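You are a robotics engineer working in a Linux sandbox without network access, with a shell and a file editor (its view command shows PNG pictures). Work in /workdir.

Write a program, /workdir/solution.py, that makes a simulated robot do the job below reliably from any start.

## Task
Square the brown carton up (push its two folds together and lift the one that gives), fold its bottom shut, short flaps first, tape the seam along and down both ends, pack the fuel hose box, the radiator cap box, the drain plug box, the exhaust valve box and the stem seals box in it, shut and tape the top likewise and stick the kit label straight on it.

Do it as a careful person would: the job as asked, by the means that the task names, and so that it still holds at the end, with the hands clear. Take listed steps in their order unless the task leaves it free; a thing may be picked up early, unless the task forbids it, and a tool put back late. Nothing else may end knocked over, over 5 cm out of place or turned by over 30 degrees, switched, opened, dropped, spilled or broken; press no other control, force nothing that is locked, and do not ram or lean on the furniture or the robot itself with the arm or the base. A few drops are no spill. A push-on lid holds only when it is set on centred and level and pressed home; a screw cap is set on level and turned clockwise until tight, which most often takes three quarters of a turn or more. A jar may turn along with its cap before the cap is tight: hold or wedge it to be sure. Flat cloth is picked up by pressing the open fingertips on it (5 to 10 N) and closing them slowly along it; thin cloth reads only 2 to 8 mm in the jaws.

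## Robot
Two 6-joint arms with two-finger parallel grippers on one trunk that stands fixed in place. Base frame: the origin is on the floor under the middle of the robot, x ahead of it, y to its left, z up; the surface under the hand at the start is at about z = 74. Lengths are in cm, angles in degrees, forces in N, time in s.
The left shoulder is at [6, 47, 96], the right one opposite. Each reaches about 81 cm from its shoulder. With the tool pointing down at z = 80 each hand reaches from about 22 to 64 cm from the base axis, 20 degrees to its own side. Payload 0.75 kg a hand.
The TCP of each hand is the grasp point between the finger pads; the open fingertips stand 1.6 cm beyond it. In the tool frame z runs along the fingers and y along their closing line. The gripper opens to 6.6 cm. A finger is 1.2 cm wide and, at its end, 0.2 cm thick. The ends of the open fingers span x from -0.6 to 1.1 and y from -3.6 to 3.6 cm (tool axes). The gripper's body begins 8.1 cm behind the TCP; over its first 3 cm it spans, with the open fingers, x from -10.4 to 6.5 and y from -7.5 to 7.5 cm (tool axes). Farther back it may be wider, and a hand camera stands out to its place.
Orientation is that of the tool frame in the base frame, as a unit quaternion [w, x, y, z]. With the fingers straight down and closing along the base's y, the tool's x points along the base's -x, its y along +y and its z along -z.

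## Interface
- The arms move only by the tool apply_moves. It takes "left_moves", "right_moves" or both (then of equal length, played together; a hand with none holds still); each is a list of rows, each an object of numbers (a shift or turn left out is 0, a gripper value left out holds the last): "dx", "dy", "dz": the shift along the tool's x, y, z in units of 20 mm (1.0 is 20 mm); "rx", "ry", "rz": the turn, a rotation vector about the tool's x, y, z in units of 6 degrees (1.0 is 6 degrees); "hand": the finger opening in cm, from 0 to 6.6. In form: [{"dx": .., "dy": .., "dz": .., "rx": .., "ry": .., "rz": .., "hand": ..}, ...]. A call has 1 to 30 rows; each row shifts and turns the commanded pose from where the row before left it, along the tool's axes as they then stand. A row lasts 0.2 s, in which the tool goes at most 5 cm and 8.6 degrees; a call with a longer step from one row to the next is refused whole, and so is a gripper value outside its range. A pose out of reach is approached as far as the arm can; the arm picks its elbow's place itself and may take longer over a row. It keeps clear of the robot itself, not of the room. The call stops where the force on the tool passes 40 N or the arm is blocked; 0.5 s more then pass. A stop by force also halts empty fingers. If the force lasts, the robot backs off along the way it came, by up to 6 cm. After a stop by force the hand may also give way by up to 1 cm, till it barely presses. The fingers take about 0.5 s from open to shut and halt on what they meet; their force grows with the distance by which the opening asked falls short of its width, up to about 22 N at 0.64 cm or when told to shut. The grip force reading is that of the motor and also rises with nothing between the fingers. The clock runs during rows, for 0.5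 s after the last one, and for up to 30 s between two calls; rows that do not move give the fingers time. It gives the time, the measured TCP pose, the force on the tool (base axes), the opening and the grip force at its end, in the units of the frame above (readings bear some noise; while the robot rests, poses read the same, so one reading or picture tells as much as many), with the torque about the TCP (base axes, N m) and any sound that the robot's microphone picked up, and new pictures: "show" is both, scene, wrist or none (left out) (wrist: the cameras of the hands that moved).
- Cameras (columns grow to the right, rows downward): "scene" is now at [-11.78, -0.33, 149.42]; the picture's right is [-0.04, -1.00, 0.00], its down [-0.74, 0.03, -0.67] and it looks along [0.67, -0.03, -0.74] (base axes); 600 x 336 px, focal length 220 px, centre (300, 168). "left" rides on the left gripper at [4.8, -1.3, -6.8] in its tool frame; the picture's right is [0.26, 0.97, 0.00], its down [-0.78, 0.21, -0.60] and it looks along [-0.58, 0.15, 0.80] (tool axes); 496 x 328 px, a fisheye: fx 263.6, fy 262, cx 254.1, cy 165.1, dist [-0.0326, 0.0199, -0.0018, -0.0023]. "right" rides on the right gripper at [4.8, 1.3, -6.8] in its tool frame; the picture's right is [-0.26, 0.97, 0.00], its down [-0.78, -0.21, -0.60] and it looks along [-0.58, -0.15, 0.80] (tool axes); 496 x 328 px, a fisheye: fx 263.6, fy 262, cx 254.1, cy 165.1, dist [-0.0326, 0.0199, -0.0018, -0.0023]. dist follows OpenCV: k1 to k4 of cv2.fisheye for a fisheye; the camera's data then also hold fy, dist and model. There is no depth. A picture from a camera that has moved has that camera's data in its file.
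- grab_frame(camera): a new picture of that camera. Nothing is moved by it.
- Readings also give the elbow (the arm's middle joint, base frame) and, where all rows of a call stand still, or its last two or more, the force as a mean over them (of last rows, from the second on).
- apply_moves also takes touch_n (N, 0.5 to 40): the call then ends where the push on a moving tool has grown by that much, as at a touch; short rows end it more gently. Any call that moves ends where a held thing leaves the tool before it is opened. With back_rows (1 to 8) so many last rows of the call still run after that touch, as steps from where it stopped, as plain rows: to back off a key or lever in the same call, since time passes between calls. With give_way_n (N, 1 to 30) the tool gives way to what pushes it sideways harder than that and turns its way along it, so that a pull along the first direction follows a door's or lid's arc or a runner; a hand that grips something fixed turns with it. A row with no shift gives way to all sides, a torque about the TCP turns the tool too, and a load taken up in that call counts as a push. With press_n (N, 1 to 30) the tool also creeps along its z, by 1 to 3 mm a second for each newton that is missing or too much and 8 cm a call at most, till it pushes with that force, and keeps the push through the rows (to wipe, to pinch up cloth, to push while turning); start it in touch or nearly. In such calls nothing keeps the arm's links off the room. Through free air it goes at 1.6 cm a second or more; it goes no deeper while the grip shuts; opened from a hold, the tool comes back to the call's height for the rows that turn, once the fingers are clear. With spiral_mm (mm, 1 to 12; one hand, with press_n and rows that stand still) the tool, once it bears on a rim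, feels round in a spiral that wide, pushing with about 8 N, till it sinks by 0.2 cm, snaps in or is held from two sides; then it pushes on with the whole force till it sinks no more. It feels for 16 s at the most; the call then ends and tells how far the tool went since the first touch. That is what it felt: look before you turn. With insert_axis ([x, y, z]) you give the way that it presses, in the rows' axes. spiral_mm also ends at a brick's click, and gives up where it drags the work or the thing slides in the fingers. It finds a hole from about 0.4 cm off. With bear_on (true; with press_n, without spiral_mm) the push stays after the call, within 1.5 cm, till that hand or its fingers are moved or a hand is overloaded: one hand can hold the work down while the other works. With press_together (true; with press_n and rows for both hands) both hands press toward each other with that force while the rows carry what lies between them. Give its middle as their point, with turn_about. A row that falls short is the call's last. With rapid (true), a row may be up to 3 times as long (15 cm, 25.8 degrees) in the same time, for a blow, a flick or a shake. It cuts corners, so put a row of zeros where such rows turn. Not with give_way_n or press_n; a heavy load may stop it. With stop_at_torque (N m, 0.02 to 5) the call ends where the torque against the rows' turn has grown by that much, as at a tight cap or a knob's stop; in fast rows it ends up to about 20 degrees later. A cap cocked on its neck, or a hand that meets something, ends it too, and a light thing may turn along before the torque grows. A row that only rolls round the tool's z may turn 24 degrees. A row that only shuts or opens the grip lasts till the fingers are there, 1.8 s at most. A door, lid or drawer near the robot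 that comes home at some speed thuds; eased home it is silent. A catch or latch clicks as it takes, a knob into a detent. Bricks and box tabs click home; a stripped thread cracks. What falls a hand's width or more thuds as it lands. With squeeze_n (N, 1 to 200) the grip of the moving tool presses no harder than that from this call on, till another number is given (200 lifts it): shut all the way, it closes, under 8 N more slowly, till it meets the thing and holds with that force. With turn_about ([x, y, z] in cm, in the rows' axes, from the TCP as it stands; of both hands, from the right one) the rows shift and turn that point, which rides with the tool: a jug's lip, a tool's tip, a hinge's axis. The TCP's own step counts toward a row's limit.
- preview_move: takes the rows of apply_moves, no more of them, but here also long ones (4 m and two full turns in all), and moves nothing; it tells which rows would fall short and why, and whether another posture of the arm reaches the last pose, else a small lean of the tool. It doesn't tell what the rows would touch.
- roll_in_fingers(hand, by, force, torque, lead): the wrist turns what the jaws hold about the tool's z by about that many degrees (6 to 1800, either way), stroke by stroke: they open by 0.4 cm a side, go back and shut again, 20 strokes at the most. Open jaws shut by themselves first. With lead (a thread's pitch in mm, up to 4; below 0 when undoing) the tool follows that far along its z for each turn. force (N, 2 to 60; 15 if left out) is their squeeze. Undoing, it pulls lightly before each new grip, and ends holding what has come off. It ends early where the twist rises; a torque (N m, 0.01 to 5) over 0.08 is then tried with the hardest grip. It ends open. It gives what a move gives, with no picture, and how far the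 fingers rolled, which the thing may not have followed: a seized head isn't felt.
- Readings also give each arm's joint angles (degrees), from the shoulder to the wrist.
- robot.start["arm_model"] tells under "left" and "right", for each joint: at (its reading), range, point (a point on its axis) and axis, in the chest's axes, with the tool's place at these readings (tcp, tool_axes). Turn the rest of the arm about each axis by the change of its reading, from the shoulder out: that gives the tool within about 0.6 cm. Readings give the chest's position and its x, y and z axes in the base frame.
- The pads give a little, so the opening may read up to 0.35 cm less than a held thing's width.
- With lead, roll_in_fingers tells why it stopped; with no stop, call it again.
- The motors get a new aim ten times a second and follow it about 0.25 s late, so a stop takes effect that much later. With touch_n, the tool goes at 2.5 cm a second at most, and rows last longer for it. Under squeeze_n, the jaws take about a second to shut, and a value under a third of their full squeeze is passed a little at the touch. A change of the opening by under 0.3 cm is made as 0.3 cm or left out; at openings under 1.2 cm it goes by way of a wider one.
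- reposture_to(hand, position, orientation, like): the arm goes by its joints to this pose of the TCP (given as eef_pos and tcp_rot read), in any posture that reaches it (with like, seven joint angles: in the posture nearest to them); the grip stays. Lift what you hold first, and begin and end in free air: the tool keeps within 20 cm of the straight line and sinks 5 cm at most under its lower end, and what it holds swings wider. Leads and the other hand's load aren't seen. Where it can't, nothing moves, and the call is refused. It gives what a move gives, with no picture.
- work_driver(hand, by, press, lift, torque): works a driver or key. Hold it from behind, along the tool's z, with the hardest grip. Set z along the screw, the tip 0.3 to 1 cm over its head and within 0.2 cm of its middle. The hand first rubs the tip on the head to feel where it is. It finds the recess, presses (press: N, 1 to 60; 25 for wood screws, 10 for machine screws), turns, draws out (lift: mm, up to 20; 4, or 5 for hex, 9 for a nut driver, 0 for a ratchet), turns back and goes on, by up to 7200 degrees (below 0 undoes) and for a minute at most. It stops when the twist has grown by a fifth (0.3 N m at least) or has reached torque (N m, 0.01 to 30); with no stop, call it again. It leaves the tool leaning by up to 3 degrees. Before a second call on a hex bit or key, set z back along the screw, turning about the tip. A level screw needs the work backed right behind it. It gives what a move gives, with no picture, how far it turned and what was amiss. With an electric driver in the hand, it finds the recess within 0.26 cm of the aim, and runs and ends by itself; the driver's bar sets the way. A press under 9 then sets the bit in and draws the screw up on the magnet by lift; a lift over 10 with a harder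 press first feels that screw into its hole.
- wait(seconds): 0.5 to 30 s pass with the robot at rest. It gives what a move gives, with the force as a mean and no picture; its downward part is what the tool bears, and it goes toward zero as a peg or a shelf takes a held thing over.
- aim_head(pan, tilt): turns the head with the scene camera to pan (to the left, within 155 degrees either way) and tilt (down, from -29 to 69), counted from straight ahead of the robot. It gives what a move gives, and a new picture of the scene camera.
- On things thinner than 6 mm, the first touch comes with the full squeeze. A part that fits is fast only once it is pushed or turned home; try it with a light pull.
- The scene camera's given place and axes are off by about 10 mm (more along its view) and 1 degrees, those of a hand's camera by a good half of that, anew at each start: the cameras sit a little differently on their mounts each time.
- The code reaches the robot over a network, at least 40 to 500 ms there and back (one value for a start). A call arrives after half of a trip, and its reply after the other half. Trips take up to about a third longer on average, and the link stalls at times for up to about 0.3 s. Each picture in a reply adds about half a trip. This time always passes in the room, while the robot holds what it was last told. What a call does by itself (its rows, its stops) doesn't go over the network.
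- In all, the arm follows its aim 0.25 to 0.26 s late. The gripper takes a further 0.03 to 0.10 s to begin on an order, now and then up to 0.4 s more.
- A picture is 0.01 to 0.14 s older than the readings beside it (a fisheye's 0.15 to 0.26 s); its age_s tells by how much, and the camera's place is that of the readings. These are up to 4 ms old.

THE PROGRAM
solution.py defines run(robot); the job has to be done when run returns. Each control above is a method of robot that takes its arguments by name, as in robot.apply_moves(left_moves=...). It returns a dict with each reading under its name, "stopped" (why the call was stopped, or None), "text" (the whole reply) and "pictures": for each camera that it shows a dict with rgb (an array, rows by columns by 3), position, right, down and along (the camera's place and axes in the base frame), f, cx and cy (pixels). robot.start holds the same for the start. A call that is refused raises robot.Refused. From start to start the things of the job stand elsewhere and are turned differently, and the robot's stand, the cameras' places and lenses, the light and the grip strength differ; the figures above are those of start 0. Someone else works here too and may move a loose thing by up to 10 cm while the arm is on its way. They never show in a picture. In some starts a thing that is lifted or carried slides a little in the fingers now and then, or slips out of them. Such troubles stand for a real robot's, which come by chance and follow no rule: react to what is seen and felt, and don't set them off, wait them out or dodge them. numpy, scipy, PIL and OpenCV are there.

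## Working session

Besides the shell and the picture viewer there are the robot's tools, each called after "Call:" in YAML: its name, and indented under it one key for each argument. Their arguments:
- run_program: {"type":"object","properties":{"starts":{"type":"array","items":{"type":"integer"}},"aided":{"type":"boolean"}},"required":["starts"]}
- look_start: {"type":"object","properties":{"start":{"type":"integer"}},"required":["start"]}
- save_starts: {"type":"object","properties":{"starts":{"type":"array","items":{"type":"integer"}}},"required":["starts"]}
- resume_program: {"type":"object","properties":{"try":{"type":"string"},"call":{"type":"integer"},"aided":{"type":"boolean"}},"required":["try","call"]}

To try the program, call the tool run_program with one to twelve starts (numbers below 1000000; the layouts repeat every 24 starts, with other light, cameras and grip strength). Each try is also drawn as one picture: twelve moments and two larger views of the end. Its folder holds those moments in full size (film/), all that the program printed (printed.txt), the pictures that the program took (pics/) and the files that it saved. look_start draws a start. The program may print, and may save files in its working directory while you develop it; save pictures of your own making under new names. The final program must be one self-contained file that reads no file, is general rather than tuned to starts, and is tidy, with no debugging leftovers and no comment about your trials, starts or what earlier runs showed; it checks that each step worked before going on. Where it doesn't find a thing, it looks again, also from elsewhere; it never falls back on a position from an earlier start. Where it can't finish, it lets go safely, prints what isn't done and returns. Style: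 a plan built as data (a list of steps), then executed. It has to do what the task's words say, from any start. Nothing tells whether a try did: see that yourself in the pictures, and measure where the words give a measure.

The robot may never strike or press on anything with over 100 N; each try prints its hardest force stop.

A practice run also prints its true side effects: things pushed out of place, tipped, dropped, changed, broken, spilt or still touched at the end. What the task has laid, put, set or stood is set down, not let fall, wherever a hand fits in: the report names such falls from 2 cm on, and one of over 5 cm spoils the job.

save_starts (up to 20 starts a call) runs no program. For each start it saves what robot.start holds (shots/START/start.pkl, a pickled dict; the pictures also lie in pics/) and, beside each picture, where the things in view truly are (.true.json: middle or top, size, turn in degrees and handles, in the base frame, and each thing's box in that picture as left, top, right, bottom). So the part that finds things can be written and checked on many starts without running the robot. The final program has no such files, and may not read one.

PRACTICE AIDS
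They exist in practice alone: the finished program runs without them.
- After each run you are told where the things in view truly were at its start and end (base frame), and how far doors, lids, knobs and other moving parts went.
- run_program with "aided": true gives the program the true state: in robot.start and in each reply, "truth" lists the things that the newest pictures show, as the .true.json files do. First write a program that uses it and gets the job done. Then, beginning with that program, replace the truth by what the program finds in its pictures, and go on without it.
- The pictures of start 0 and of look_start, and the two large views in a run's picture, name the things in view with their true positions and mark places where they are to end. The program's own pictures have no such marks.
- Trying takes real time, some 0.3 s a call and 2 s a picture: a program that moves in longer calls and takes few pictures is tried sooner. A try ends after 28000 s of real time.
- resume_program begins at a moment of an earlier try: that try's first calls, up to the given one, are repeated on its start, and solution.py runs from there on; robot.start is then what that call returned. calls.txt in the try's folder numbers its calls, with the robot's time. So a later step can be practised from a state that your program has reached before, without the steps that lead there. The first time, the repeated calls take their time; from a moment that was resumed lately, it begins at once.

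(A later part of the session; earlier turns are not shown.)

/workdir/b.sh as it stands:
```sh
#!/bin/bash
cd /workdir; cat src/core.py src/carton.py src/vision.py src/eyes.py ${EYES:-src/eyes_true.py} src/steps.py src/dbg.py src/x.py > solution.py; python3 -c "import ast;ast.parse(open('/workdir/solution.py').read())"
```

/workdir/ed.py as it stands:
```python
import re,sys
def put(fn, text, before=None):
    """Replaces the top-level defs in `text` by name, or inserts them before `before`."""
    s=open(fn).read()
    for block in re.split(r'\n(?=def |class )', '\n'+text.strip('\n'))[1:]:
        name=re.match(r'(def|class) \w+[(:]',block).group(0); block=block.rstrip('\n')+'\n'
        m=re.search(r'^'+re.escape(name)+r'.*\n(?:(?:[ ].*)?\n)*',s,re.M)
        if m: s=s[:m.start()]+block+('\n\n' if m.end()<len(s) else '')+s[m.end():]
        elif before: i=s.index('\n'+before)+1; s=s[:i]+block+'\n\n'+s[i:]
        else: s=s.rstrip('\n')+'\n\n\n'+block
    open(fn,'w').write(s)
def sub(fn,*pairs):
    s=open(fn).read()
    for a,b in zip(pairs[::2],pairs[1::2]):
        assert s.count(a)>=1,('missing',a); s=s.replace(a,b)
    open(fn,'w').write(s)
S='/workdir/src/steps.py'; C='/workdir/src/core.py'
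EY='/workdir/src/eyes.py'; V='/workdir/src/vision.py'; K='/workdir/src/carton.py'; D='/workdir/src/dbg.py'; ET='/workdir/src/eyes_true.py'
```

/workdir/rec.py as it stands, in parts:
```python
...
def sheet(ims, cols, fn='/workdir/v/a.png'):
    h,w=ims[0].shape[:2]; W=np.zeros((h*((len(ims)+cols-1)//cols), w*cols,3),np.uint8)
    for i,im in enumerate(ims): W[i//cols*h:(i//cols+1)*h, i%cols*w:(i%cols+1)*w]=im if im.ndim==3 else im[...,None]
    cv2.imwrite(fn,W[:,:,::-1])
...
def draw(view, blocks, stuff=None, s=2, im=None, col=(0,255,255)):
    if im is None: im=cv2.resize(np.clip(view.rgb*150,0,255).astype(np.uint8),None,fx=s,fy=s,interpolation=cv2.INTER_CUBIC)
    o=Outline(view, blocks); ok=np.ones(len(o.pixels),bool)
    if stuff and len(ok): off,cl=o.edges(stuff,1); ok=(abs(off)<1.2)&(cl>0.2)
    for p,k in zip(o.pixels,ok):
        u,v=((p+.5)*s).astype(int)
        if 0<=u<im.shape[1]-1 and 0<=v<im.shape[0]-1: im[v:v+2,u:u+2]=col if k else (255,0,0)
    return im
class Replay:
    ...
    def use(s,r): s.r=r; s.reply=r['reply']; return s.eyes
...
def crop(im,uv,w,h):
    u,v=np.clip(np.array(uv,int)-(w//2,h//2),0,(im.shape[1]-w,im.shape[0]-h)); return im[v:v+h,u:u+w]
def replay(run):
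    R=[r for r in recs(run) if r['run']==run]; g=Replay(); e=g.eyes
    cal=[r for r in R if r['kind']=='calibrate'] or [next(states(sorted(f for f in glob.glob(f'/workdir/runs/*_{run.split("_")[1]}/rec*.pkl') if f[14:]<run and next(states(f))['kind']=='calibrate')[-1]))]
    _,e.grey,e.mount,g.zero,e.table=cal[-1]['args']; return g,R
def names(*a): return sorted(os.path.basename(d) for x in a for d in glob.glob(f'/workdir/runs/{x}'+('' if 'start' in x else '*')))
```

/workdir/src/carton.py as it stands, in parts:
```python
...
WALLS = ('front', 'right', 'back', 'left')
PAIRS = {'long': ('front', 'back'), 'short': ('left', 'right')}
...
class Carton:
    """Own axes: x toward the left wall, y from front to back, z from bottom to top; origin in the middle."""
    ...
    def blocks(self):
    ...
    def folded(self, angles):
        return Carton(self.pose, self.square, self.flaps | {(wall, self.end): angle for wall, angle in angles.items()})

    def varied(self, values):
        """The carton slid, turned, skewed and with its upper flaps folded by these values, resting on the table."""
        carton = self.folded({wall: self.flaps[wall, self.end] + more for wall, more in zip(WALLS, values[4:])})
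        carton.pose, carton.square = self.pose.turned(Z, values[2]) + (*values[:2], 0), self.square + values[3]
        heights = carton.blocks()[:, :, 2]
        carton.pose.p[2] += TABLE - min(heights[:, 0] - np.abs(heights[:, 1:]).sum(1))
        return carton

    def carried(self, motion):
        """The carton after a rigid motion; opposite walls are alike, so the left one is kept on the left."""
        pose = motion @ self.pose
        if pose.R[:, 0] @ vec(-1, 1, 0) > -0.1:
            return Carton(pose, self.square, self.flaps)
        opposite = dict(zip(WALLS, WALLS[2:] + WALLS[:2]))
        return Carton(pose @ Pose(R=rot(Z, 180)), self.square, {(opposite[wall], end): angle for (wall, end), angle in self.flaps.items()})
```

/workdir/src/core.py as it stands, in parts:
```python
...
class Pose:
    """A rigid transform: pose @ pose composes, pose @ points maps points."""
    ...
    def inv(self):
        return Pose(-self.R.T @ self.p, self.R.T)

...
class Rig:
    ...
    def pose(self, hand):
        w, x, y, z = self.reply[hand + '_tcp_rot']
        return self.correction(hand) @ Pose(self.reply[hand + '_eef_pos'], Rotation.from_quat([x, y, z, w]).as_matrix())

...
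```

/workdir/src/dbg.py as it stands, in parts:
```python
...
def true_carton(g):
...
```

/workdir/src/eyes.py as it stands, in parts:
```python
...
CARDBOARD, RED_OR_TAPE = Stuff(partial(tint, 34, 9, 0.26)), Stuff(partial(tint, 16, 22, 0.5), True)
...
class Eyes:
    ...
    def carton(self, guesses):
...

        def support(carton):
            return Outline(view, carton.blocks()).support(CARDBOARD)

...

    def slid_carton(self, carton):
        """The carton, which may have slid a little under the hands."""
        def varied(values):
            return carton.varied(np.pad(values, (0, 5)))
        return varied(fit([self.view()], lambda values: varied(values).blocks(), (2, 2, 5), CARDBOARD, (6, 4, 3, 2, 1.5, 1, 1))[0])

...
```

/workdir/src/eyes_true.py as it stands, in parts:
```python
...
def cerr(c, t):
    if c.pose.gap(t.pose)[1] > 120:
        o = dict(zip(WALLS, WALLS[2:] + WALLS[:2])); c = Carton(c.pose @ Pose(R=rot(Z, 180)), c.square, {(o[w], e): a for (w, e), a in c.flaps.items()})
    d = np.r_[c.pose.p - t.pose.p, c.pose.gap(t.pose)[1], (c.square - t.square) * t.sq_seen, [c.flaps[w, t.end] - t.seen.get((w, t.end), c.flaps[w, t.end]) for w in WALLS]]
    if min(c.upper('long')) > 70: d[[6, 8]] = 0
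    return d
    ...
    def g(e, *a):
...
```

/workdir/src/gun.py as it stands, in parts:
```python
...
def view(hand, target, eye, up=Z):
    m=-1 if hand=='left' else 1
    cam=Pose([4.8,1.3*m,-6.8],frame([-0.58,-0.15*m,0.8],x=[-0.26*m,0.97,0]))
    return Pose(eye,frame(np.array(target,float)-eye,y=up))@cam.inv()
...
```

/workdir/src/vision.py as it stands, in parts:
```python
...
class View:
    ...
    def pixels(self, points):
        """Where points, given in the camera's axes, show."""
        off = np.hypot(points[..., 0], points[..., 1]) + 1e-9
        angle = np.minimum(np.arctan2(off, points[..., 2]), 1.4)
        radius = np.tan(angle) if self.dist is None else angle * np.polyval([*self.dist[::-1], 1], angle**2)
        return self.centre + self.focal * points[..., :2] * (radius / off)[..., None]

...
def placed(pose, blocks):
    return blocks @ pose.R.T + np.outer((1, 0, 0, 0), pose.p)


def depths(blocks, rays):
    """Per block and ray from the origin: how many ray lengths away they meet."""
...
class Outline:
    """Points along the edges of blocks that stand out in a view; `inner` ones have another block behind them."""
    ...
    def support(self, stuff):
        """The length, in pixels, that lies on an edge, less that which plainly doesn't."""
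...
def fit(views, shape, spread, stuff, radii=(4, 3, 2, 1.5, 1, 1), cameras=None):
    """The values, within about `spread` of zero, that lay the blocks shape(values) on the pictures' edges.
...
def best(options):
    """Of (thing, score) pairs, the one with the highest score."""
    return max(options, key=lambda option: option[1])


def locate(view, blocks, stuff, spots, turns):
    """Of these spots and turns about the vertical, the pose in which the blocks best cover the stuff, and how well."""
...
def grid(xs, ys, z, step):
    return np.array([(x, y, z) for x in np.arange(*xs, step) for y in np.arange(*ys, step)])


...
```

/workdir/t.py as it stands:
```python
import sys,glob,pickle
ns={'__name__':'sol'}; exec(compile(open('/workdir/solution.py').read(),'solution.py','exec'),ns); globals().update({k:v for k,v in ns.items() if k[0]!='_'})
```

```bash
cd /workdir && sed -n 1,200p src/vision.py | grep -v '^$'; sed -n 8,80p src/carton.py | grep -v '^$'; sed -n 13,40p rec.py | cut -c1-220; cat tc.py | cut -c1-220
```

```text
# ---------------------------------------------------------------- fitting blocks to pictures
def ramp(value, low, high):
    return np.clip((value - low) / (high - low), 0, 1)
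def tint(hue, width, strength, rgb):
    """How well, from 0 to 1, colours match a hue (red 0, green 120, blue 240) of at least this strength."""
    r, g, b = np.moveaxis(rgb, -1, 0)
    chroma = (r - (g + b) / 2 + 0.866j * (g - b)) / (rgb.max(-1) + 0.1)
    off = np.abs(wrap(np.angle(chroma, deg=True) - hue))
    return ramp(np.abs(chroma), strength / 2, strength) * ramp(off, width + 6, width)
def whiteness(level, rgb):
    return 5 * np.log(np.maximum(rgb.min(-1) / level, 1))
def darkness(rgb):
    return ramp(rgb.max(-1), 0.62, 0.45) * ramp(rgb.min(-1) + 0.05, 0.65 * rgb.max(-1), 0.8 * rgb.max(-1) + 0.01)
# `edged` stuff has dark parts beside it; for other stuff a dark neighbour is the robot, in front of it.
Stuff = namedtuple('Stuff', 'like edged', defaults=[False])
class View:
    """A picture, its colours scaled so that the grey table reads 1, and its camera (axes: right, down, along)."""
    def __init__(self, picture, pose, grey=1):
        self.pose, self.dist = pose, picture.get('dist')
        self.focal = vec(picture['f'], picture.get('fy', picture['f']))
        self.centre = vec(picture['cx'], picture['cy']) - 0.5
        self.rgb = (picture['rgb'] / grey).astype(np.float32)
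    def pixels(self, points):
        """Where points, given in the camera's axes, show."""
        off = np.hypot(points[..., 0], points[..., 1]) + 1e-9
        angle = np.minimum(np.arctan2(off, points[..., 2]), 1.4)
        radius = np.tan(angle) if self.dist is None else angle * np.polyval([*self.dist[::-1], 1], angle**2)
        return self.centre + self.focal * points[..., :2] * (radius / off)[..., None]
    def colours(self, pixels, image=None):
        image = self.rgb if image is None else image.astype(np.float32)
        rows = pixels.reshape(-1, *pixels.shape[-2:]).astype(np.float32)
        return cv2.remap(image, rows, None, cv2.INTER_LINEAR).reshape(pixels.shape[:-1] + image.shape[2:])
    def at(self, points, image=None):
        return self.colours(self.pixels(self.pose.inv() @ points), image)
def block(size, pose=Pose()):
    """A list of one block: its middle and its three half edges."""
    return np.vstack([pose.p, (pose.R * size).T / 2])[None]
def drum(radius, height, pose):
    """A cylinder, made of blocks."""
    return np.vstack([block((2 * radius, radius * 0.39, height), pose @ Pose(R=rot(Z, turn))) for turn in np.arange(0, 180, 22.5)])
def placed(pose, blocks):
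    return blocks @ pose.R.T + np.outer((1, 0, 0, 0), pose.p)
def depths(blocks, rays):
    """Per block and ray from the origin: how many ray lengths away they meet."""
    inverse = np.linalg.inv(blocks[:, 1:])
    slope = rays @ inverse + 1e-12
    middle, half = blocks[:, :1] @ inverse / slope, 1 / np.abs(slope)
    enter, leave = (middle - half).max(-1), (middle + half).min(-1)
    return np.where((0 < enter) & (enter < leave), enter, np.inf)
class Outline:
    """Points along the edges of blocks that stand out in a view; `inner` ones have another block behind them."""
    def __init__(self, view, blocks):
        blocks = placed(view.pose.inv(), blocks)
        pixel = np.linalg.norm(blocks[:, 0], axis=1).mean() / view.focal[0]
        eyes = -(blocks[:, :1] @ np.linalg.inv(blocks[:, 1:]))[:, 0]
        rows = []
        for n, axis, a, b in product(range(len(blocks)), range(3), (-1, 1), (-1, 1)):
            if (a * eyes[n, axis - 2] > 1) != (b * eyes[n, axis - 1] > 1):
                count = min(30, int(np.linalg.norm(blocks[n, axis + 1]) / pixel / 1.2))
                rows += [(n, axis + 1, 1, *([(2 * i + 1) / count - 1, a, b] * 2)[3 - axis:6 - axis]) for i in range(count)]
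        (self.owner, axis), self.mix = np.array(rows)[:, :2].T.astype(int), np.array(rows)[:, 2:]
        points = self.points(blocks)
        reach = np.linalg.norm(points, axis=1)
        out = unit(np.cross(blocks[self.owner, axis], points))
        out *= (-np.sign(np.sum(out * blocks[self.owner, 0], axis=1)) * reach / view.focal[0])[:, None]
        behind, faces = (depths(blocks, points + 2.5 * out) - 1) * reach, unit(blocks[:, 3])
        flush = (np.abs(np.sum(faces[self.owner] * faces[behind.argmin(0)], axis=1)) > 0.9) & (behind.min(0) < 3)
        pixels = view.pixels(points)
        shown = (((depths(blocks, points).min(0) - 1) * reach > -0.6) & (behind.min(0) > -3) & ~flush
                 & (np.abs(pixels - view.centre) < view.centre).all(1))
        self.view, self.inner = view, np.isfinite(behind.min(0))[shown]
        self.owner, self.mix, self.out, self.pixels = self.owner[shown], self.mix[shown], out[shown], pixels[shown]
        self.normal = unit(view.pixels(points[shown] + self.out) - self.pixels)
    def points(self, blocks):
        return np.einsum('nk,nkj->nj', self.mix, blocks[self.owner])
    def shifts(self, blocks, camera):
        """By how many pixels the points move outward when the blocks and the camera's pose become these."""
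        return np.sum((self.view.pixels(camera.inv() @ self.points(blocks)) - self.pixels) * self.normal, axis=1)
    def edges(self, stuff, radius):
        """Per point: how far out the picture has an edge of this stuff, and how clear it is."""
        steps = np.arange(-2 * radius - 3, 2 * radius + 3.1, 0.5)
        rgb = cv2.blur(self.view.colours(self.pixels[:, None] + steps[:, None] * self.normal[:, None]), (3, 1))
        like, hidden = stuff.like(rgb), darkness(rgb) * (not stuff.edged)
        slope = np.linalg.norm(rgb[:, 2:] - rgb[:, :-2], axis=-1)
        before, peak, after = slope[:, 2:-4], slope[:, 3:-3], slope[:, 4:-2]
        contrast = ramp(peak / (np.linalg.norm(rgb[:, 4:-4], axis=-1) + 0.2), 0.02, 0.12)
        clear = np.where(self.inner[:, None], 0.6 * like[:, :-8] * like[:, 8:], np.clip(like[:, :-8] - like[:, 8:], 0, 1))
        clear *= contrast * (1 - hidden[:, 8:]) * (peak > before) * (peak >= after)
        offset = steps[4:-4] + np.clip((after - before) / (8 * peak - 4 * (before + after) + 1e-9), -0.25, 0.25)
        pick = np.arange(len(clear)), (clear * np.exp(-(offset / radius)**2 / 2)).argmax(1)
        return offset[pick], clear[pick]
    def support(self, stuff):
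        """The length, in pixels, that lies on an edge, less that which plainly doesn't."""
        offset, clear = self.edges(stuff, 1.5)
        inside, beside = self.view.colours(self.pixels + np.multiply.outer((-2, 2), self.normal))
        plain = (1 - darkness(inside)) * (1 - darkness(beside))
        wrong = 1 - stuff.like(inside) + np.abs(stuff.like(beside) - self.inner)
        crowd = np.exp(-np.sum((self.pixels[:, None] - self.pixels)**2, axis=-1) / 12).sum(1)
        return np.sum((clear * np.exp(-offset**2 / 4) - plain * (0.25 + 0.5 * wrong)) * 6 / crowd)
def fit(views, shape, spread, stuff, radii=(4, 3, 2, 1.5, 1, 1), cameras=None):
    """The values, within about `spread` of zero, that lay the blocks shape(values) on the pictures' edges.
    Also returns the share of the outline that then lies on an edge. With cameras(values) the views move too.
    """
    spread = np.asarray(spread, float)
    values, poses = np.zeros(len(spread)), [view.pose for view in views]
    cameras = cameras or (lambda values: poses)
    for radius in radii:
        for view, pose in zip(views, cameras(values)):
            view.pose = pose
        outlines = {n: outline for n, view in enumerate(views) for outline in [Outline(view, shape(values))] if len(outline.pixels)}
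        if not outlines:
            return values, 0
        offset, clear = np.hstack([outline.edges(stuff, radius) for outline in outlines.values()])
        trials = [(shape(values + step), cameras(values + step)) for step in np.diag(spread / 100)]
        slopes = 100 * np.array([np.hstack([outline.shifts(blocks, moved[n]) for n, outline in outlines.items()])
                                 for blocks, moved in trials])
        step = np.zeros(len(spread))
        for tolerance in radius * vec(3, 2, 1.3, 1, 1):
            weighted = slopes * clear / (1 + ((offset - step @ slopes) / tolerance)**2)**2 / (6 * radius**2)
            step = np.linalg.solve(weighted @ slopes.T + np.eye(len(spread)), weighted @ offset - values / spread)
        values += step * spread
    return values, np.mean(clear * np.exp(-((offset - step @ slopes) / radius)**2 / 2))
def nudge(values):
    return Pose(values[:3], turn_matrix(values[3:6]))
def best(options):
    """Of (thing, score) pairs, the one with the highest score."""
    return max(options, key=lambda option: option[1])
def locate(view, blocks, stuff, spots, turns):
    """Of these spots and turns about the vertical, the pose in which the blocks best cover the stuff, and how well."""
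    like = np.minimum(stuff.like(view.rgb), 1)
    options = [(Pose(), -1)]
    for turn in turns if len(spots) else ():
        turned = placed(Pose(R=rot(Z, turn)), blocks)
        outline = Outline(view, placed(Pose(spots.mean(0)), turned))
        points, out = outline.points(turned)[~outline.inner], outline.out[~outline.inner] @ view.pose.R.T
        scores = sum(view.at(spots[:, None] + points - gap * out, like) - view.at(spots[:, None] + points + gap * out, like)
                     for gap in (1, 3)).mean(1) / 2
        options.append((Pose(spots[scores.argmax()], rot(Z, turn)), scores.max()))
    return best(options)
def grid(xs, ys, z, step):
    return np.array([(x, y, z) for x in np.arange(*xs, step) for y in np.arange(*ys, step)])
def slid(values):
    return Pose([*values[:2], 0], rot(Z, values[2]))
def find(views, blocks, stuff, guess, spread, radii=(2, 1.5, 1, 1)):
    """The pose of a rigid thing near a guess, and the share of its outline that shows."""
    values, match = fit(views, lambda values: placed(guess @ nudge(values), blocks), spread, stuff, radii)
    return guess @ nudge(values), match
DECK = 5.08
HINGE_HEIGHT = {'front': DECK, 'back': DECK, 'right': 4.7, 'left': 4.7}
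ENDS = {'bottom': -1, 'top': 1}
class Carton:
    """Own axes: x toward the left wall, y from front to back, z from bottom to top; origin in the middle."""
    def __init__(self, pose, square=90.0, flaps=None):
        self.pose, self.square = pose, square
        self.flaps = {(wall, end): 0.0 for wall in WALLS for end in ENDS} | (flaps or {})
    def wall(self, name):
        """Own-axes middle, direction along, outward normal and length of a wall."""
        side = vec(-cos(self.square), sin(self.square), 0)
        middle, along, length = {'front': (-side * WIDTH / 2, X, LENGTH), 'back': (side * WIDTH / 2, -X, LENGTH),
                                 'left': (X * LENGTH / 2, side, WIDTH), 'right': (-X * LENGTH / 2, -side, WIDTH)}[name]
        out = vec(along[1], -along[0], 0)
        return middle + out * CARD / 2, along, out, length
    def flap(self, name, end):
        """Own-axes middle of the hinge, direction along it, direction to the free edge and length of a flap."""
        middle, along, out, length = self.wall(name)
        angle = self.flaps[name, end]
        return middle + Z * ENDS[end] * HINGE_HEIGHT[name], along, Z * ENDS[end] * cos(angle) - out * sin(angle), length - 0.45
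    def blocks(self):
        panels = []
        for name in WALLS:
            middle, along, out, length = self.wall(name)
            panels.append([middle, along * (length + 0.2) / 2, Z * HINGE_HEIGHT[name], out * CARD / 2])
            for end in ENDS:
                hinge, _, way, breadth = self.flap(name, end)
                face = out * way[2] - Z * (way @ out)
                panels.append([hinge + way * FLAP / 2, along * breadth / 2, way * FLAP / 2, face * CARD / 2])
        return placed(self.pose, np.array(panels))
    @property
    def end(self):
        """The end that is up."""
        return 'top' if self.pose.R[2, 2] > 0 else 'bottom'
    @property
    def stands(self):
        return bool(abs(self.pose.R[2, 2]) > 0.7)
    def upper(self, kind):
        return [self.flaps[wall, self.end] for wall in PAIRS[kind]]
    def long_wall(self, hand):
        """The long wall on this hand's side."""
        return 'front' if (hand == 'left') == (self.end == 'top') else 'back'
    def folded(self, angles):
        return Carton(self.pose, self.square, self.flaps | {(wall, self.end): angle for wall, angle in angles.items()})
    def varied(self, values):
        """The carton slid, turned, skewed and with its upper flaps folded by these values, resting on the table."""
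        carton = self.folded({wall: self.flaps[wall, self.end] + more for wall, more in zip(WALLS, values[4:])})
        carton.pose, carton.square = self.pose.turned(Z, values[2]) + (*values[:2], 0), self.square + values[3]
        heights = carton.blocks()[:, :, 2]
        carton.pose.p[2] += TABLE - min(heights[:, 0] - np.abs(heights[:, 1:]).sum(1))
        return carton
    def carried(self, motion):
        """The carton after a rigid motion; opposite walls are alike, so the left one is kept on the left."""
        pose = motion @ self.pose
        if pose.R[:, 0] @ vec(-1, 1, 0) > -0.1:
            return Carton(pose, self.square, self.flaps)
        opposite = dict(zip(WALLS, WALLS[2:] + WALLS[:2]))
        return Carton(pose @ Pose(R=rot(Z, 180)), self.square, {(opposite[wall], end): angle for (wall, end), angle in self.flaps.items()})
    if stuff and len(ok): off,cl=o.edges(stuff,1); ok=(abs(off)<1.2)&(cl>0.2)
    for p,k in zip(o.pixels,ok):
        u,v=((p+.5)*s).astype(int)
        if 0<=u<im.shape[1]-1 and 0<=v<im.shape[0]-1: im[v:v+2,u:u+2]=col if k else (255,0,0)
    return im
class Replay:
    """Eyes on recorded pictures."""
    def __init__(s): s.robot=s; s.zero={h:np.zeros(6) for h in HANDS}; s.eyes=RealEyes(s)
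    def use(s,r): s.r=r; s.reply=r['reply']; return s.eyes
    def grab_frame(s,camera): return {'pictures':s.r['pics']}
    correction,joints,pose,opening=Rig.correction,Rig.joints,Rig.pose,Rig.opening
def old_replay(run):
    R=[r for r in recs(run) if r['run']==run]; g=Replay(); e=g.eyes
    fn=f'v/cal_{run}.pkl'
    if not os.path.exists(fn):
        sid={'081_start6':'082_start6','081_start2':'082_start2'}.get(run); p=[r for r in R if r['kind']=='survey'][0]; c=true_carton(p['truth'])
        if sid:
            Q=[r for r in recs(sid) if r['run']==sid]; p=Q[0]['pics']['scene']
            e.calibrate([('scene',None,View(p,given(p)))]+[(h,np.delete(r['reply'][h+'_joint angles'],2),View(r['pics'][h],given(r['pics'][h]))) for r in Q[1::3] for h in [r['arg'][0]]])
        else:
            v=g.use(p).view(); rgb=v.at(grid((30,60),(-35,50),TABLE,2)); e.grey['scene']=np.median(rgb[np.ptp(rgb,axis=1)<.17*rgb.max(1)],0); v=e.view(); P=v.pose
            e.mount['scene']=nudge(fit([v],lambda x:c.blocks(),[1,1,1.5,1,1,1],CARDBOARD,(8,5,3,2,1,1),lambda x:[P@nudge(x)])[0]); e.grey['left']=e.grey['right']=vec(135,135,135)
        pickle.dump((e.grey,e.mount,g.zero),open(fn,'wb'))
    e.grey,e.mount,g.zero=pickle.load(open(fn,'rb')); return g,R
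def crop(im,uv,w,h):
    u,v=np.clip(np.array(uv,int)-(w//2,h//2),0,(im.shape[1]-w,im.shape[0]-h)); return im[v:v+h,u:u+w]
def replay(run):
    R=[r for r in recs(run) if r['run']==run]; g=Replay(); e=g.eyes
from rec import *
import time
for run in names(*sys.argv[1:]):
    g,R=replay(run); prev=None; t0=time.time(); n=0; lo=999
    for r in R:
        if r['kind']=='carton':
            G=list(r['args'][0]); t=true_carton(r['truth'])
            if prev and not any(x.flaps==prev.flaps and x.pose.gap(prev.pose)[0]<.01 for x in G): G.append(prev)
            e=g.use(r); c=e.carton(G); prev=r['res']; n+=1; lo=min(lo,e.match)
            if t:
                d=cerr(c,t)
                if (abs(d)>[1,1,1,3,5,15,15,15,15]).any(): print(run,r['n'],r['who'],d,round(e.match))
    print(run,n,'looks %.1f s each'%((time.time()-t0)/max(n,1)),'lowest',round(lo))
```

```bash
cd /workdir && cat > tv.py <<'E'
# tv.py RUN:CALL ...: carton estimate (left) and truth (right) drawn on the recorded picture
from rec import *
ims=[]
for a in sys.argv[1:]:
    run,n=a.split(':'); g,R=replay(run); r=[r for r in R if r['kind']=='carton' and r['n']<=int(n)][-1]; v=g.use(r).view()
    c=r['res']; t=true_carton(r['truth']).carried(Pose()); t0=true_carton(r['truth'])
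    d=cerr(c,t0); t=c.folded({w:c.flaps[w,c.end]-d[5+i] for i,w in enumerate(WALLS)})
    for k in (c,t):
        im=crop(draw(v,k.blocks(),CARDBOARD,3),3*v.pixels(v.pose.inv()@c.pose.p),390,330).copy(); cv2.putText(im,f'{run[4:]} {r["n"]} {Outline(v,k.blocks()).support(CARDBOARD):.0f}',(3,12),0,.45,(255,255,0)); ims.append(im)
sheet(ims,4)
E
python3 tv.py 112_start3:441 112_start3:451 112_start4:442 112_start4:462
```

```text
(no output)
```

View /workdir/v/a.png

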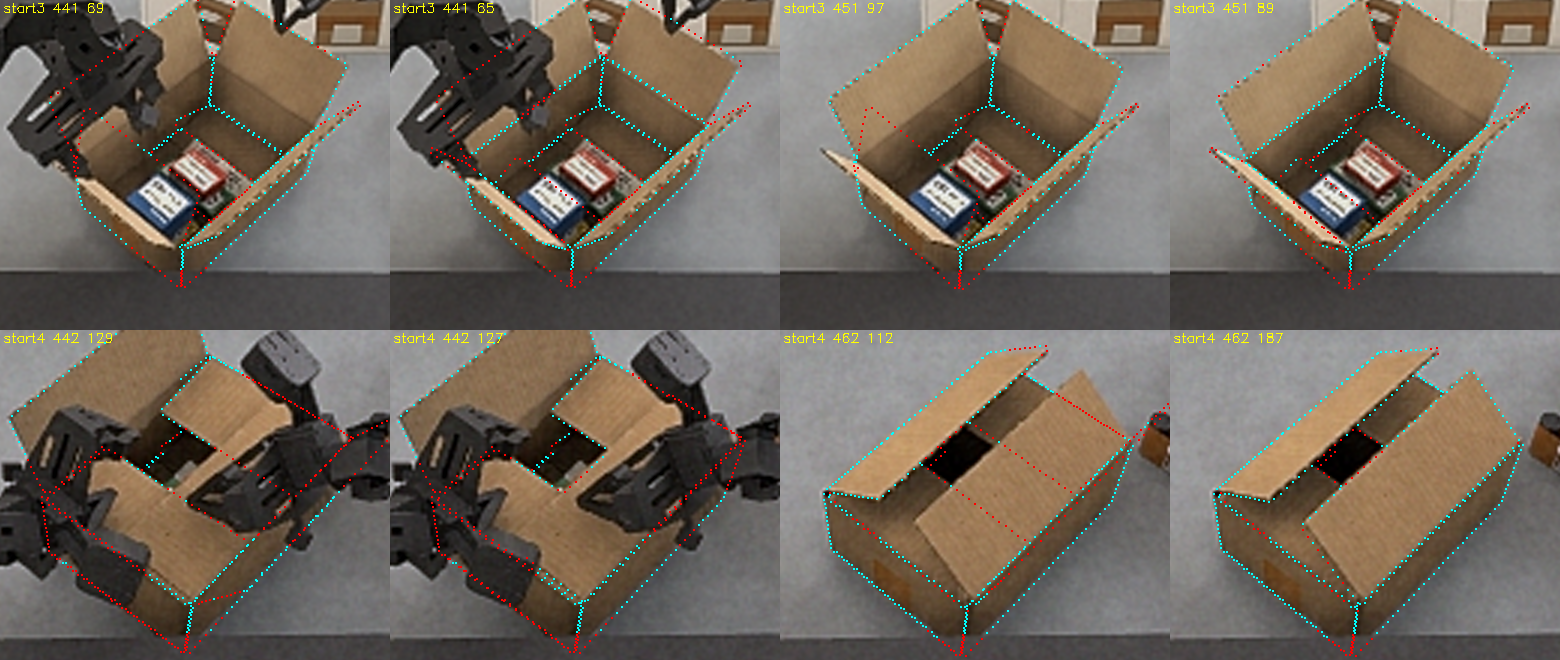

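```bash
cd /workdir && rm -rf src_112 && cp -r src src_112 && python3 - <<'E'
from ed import *
sub(V,"""        shown = (((depths(blocks, points).min(0) - 1) * reach > -0.6) & (behind.min(0) > -3) & ~flush
""","""        thin = np.isinf(depths(blocks, points - 2 * out).min(0))
        shown = (((depths(blocks, points).min(0) - 1) * reach > -0.6) & (behind.min(0) > -3) & ~flush & ~thin
""")
s=open(EY).read()
a=s.index("        def support(carton):"); b=s.index("    def slid_carton")
s=s[:a]+'''        def merit(carton):
            surprises = [[5 * (rank > 0) + max(0, abs(angle - guess.flaps[flap]) - 12) for flap, angle in carton.flaps.items()]
                         for rank, guess in enumerate(guesses)]
            return Outline(view, carton.blocks()).support(CARDBOARD) - np.min(surprises, axis=0).clip(0, 18).sum()

        def refined(carton):
            spread = [2, 2, 5, 0.1 if carton.square < 10 else 4 if carton.square > 80 else 10] + 4 * [8 if carton.stands else 1]
            return carton.varied(fit([view], lambda values: carton.varied(values).blocks(), spread, CARDBOARD)[0])
        options = []
        for rank, guess in enumerate(guesses):
            guess = guess.varied(np.zeros(8))
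            here = Pose(guess.pose.p)
            there, _ = locate(view, placed(here.inv(), guess.blocks()), CARDBOARD, here @ grid((-12, 13), (-12, 13), 0, 1.2), range(-30, 31, 10))
            for carton in map(refined, (guess, Carton(there @ here.inv() @ guess.pose, guess.square, guess.flaps))):
                options.append((carton, merit(carton) - 3 * (rank > 0)))
        carton = best(options)[0]
        for wall in WALLS * carton.stands:
            other = max((carton.folded({wall: angle}) for angle in range(-48, 121, 8)), key=merit)
            if merit(other) > merit(carton) + 3:
                carton = refined(other)
        self.match = merit(carton)
        return carton

'''+s[b:]
open(EY,'w').write(s)
E
./b.sh; (python3 tc.py 112_start0 112_start1 112_start3 109_start2 109_start5 > v/o1.txt &  python3 tc.py 112_start4 112_start5 112_start6 109_start7 > v/o2.txt; wait); cat v/o1.txt v/o2.txt | sed 's/  */ /g' | awk '{k=$1" "$3; if(k!=l||$3=="looks")print; l=k}' | cut -c1-110 | head -70
```

```text
109_start2 434 fold_short_flaps [-0.3 -0. 0.7 0.1 1. 3.7 3. 3.1 37.7] 137
109_start2 44 looks 1.4 s each lowest 31
109_start5 13 looks 0.6 s each lowest 102
112_start0 294 turn_for_taping [-9.4 5.4 0. 4.5 -1. -1.8 0. -2.1 0. ] -94
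112_start0 299 push_long_flaps [ 1.2 -0.1 0. 0.2 -1.2 -2. 0. 0.4 0. ] 33
112_start0 29 looks 1.3 s each lowest -94
112_start1 293 roll_over [-0.9 0.3 1.2 1.2 1.4 4. 5.4 -0.5 -0.9] 172
112_start1 295 spread_flaps [-0.9 0.2 1.2 1.2 1.8 3.5 6.9 -0.2 -1.6] 132
112_start1 311 pack [-0.9 0.4 1.2 0.8 0.7 6.3 8.7 2.8 0. ] 159
112_start1 356 withdraw [-0.9 0.4 1.2 0.7 1.1 6.1 7.9 3.1 2.5] 150
112_start1 364 pack [-0.9 0.4 1.2 0.6 1.4 0. 7.9 3. 0. ] 143
112_start1 411 turn_for_taping [-1. 0.4 1.2 0.7 1.5 5.9 6.9 3. 2.9] 130
112_start1 423 fold_short_flaps [-1. 0.5 1.2 0.7 0.1 6.2 6.7 2.6 16.8] 108
112_start1 435 fold_long_top_flaps [-1.2 0.5 1.2 1.1 -0. 4.3 -1.7 0. -2.8] 49
112_start1 447 hold_seam [-1.1 0.5 1.2 1.3 1.1 4.6 0. 3.9 0. ] 55
112_start1 486 withdraw [-1. 0.3 1.2 1.2 1.9 42.9 -0.9 1.6 1.8] 66
112_start1 487 is_taped [-1.1 0.3 1.2 1.1 1.9 -0.8 23.5 1.2 1.1] 98
112_start1 488 turn_for_taping [-1.1 0.3 1.2 1.1 1.9 -0.9 23.4 1. 1.3] 97
112_start1 493 fold_long_top_flaps [-1.2 0.2 1.2 0.7 1.7 1.2 0. 1.3 0. ] 60
112_start1 499 hold_seam [-1.2 0.5 1.2 1.1 1.5 2.2 0. 1.5 0. ] 51
112_start1 555 withdraw [-1. 0.3 1.2 1.2 1.6 43. 0. 27.1 0. ] 72
112_start1 556 is_taped [-1. 0.3 1.2 1.3 1.7 -1.1 22.7 1. -2.5] 108
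112_start1 557 turn_for_taping [-1. 0.3 1.2 1.3 1.7 -0.8 22.8 0.7 -2. ] 111
112_start1 562 fold_long_top_flaps [-1. 0.2 1.2 0.7 0.9 -0.4 0. -0.9 0. ] 68
112_start1 568 hold_seam [-1.2 0.5 1.2 1. 1.2 3.2 0. -3.3 0. ] 64
112_start1 625 withdraw [-1. 0.3 1.2 1.3 1.3 43.1 0. 18.4 0. ] 72
112_start1 626 is_taped [-1. 0.3 1.2 1.3 1.4 -1.2 22.4 1.5 -5.5] 108
112_start1 55 looks 1.5 s each lowest 49
112_start3 441 turn_for_taping [ 0.6 0.2 0.3 0.3 -0.2 3.7 9.5 0.4 36.7] 75
112_start3 451 withdraw [ 0.3 0.5 0.3 0.2 0.9 3.8 1.7 0.3 49. ] 97
112_start3 452 is_taped [ 0.3 0.4 0.3 0.2 1.2 3.5 3.2 0.4 50. ] 103
112_start3 453 turn_for_taping [ 0.3 0.4 0.3 0.1 1.4 3.2 3.7 0.4 50.1] 102
112_start3 466 withdraw [ 0.3 0.5 0.3 0.1 1. 0. 2.2 1.4 38.1] 122
112_start3 467 is_taped [ 0.3 0.4 0.3 0.1 1. 0. 2.2 1.3 37.9] 129
112_start3 468 turn_for_taping [ 0.3 0.4 0.3 0.1 1. 0. 2.2 1.4 38. ] 130
112_start3 481 withdraw [ 0.3 0.5 0.3 0. 0.9 0. 1.4 0.3 30. ] 99
112_start3 482 is_taped [ 0.3 0.5 0.3 0.1 0.5 0. 1.9 0.1 21.3] 99
112_start3 45 looks 1.4 s each lowest 23
109_start7 424 turn_for_taping [-0.6 0.6 0.4 0.2 0.4 0.5 -3.6 2.7 28.1] 100
109_start7 427 fold_short_flaps [-0.4 0.3 0.4 0.5 0.1 0. -0.1 1.2 27.7] 128
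109_start7 466 withdraw [-0.4 0.3 0.5 0.8 0.2 35.3 -2.7 1. 3.8] 98
109_start7 54 looks 1.4 s each lowest 17
112_start4 177 hold_seam [ 0.5 -0.2 0.1 0.9 0.6 -0.6 0. 19.1 0. ] 52
112_start4 284 check_tape [ 0.6 -0.2 0. 0.6 0.3 2.4 0. 16.2 0. ] 162
112_start4 424 turn_for_taping [-0. -0.1 0.5 1.3 1.4 0.9 0.8 0.2 28.6] 136
112_start4 427 fold_short_flaps [ 0. -0.1 0.5 1.1 0.9 1.3 1.7 -0.1 30. ] 181
112_start4 448 fold_long_top_flaps [ 0.1 -0.1 0.5 0.8 0.8 -0.1 -0.9 -118.9 4.3] 116
112_start4 454 hold_seam [ 0.2 -0. 0.5 0.5 1.6 0.7 0. -107. 13.3] 97
112_start4 462 withdraw [ 0.1 -0. 0.6 0.7 1.7 37.3 21.3 0.4 30.4] 143
112_start4 55 looks 1.9 s each lowest 52
112_start5 49 looks 1.7 s each lowest 41
112_start6 397 fold_short_flaps [-0.8 -0.1 0.8 0.3 0.9 2. 3. -0.9 17. ] 129
112_start6 45 looks 1.4 s each lowest 38
```

```bash
cd /workdir && cat > tc.py <<'E'
from rec import *
import time
for run in names(*sys.argv[1:]):
    g,R=replay(run); prev=new=None; t0=time.time(); n=0; lo=999; last=None
    for r in R:
        if r['kind']=='carton':
            G=copy.deepcopy(list(r['args'][0])); t=true_carton(r['truth'])
            if prev:
                for x in G: x.flaps={k:new.flaps[k] if abs(a-prev.flaps[k])<1e-9 else a for k,a in x.flaps.items()}
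            if r['who']=='withdraw' and len(G)==1 and int(run[:3])<114: G=[G[0].folded({w:min(53,G[0].flaps[w,G[0].end]) for w in PAIRS['long']})]+G
            if G[0].pose.R[2,2]>.7:
                for x in G: x.flaps|={(w,'bottom'):90 for w in WALLS}
            e=g.use(r); new=c=e.carton(G); prev=r['res']; n+=1; lo=min(lo,e.match)
            if t:
                d=cerr(c,t); bad=abs(d)>[1.2,1.2,1,3,5,15,15,15,15]
                if bad.any() and (last is None or (bad!=last).any()): print(run,r['n'],r['who'],d.round(),round(e.match))
                last=bad
    print(run,n,'lowest',round(lo))
E
cat > tc2.sh <<'E'
(python3 tc.py $1 > v/o1.txt &  python3 tc.py $2 > v/o2.txt; wait); cat v/o1.txt v/o2.txt | sed 's/  */ /g; s/\.//g'
E
sh tc2.sh "112_start0 112_start1 112_start3 109_start2" "112_start4 112_start5 112_start6 109_start7"
```

```text
109_start2 44 lowest 30
112_start0 294 turn_for_taping [-9 5 0 4 -1 -1 0 -2 0] -94
112_start0 29 lowest -94
112_start1 55 lowest 52
112_start3 45 lowest 23
109_start7 54 lowest 17
112_start4 55 lowest 47
112_start5 49 lowest 41
112_start6 45 lowest 38
```

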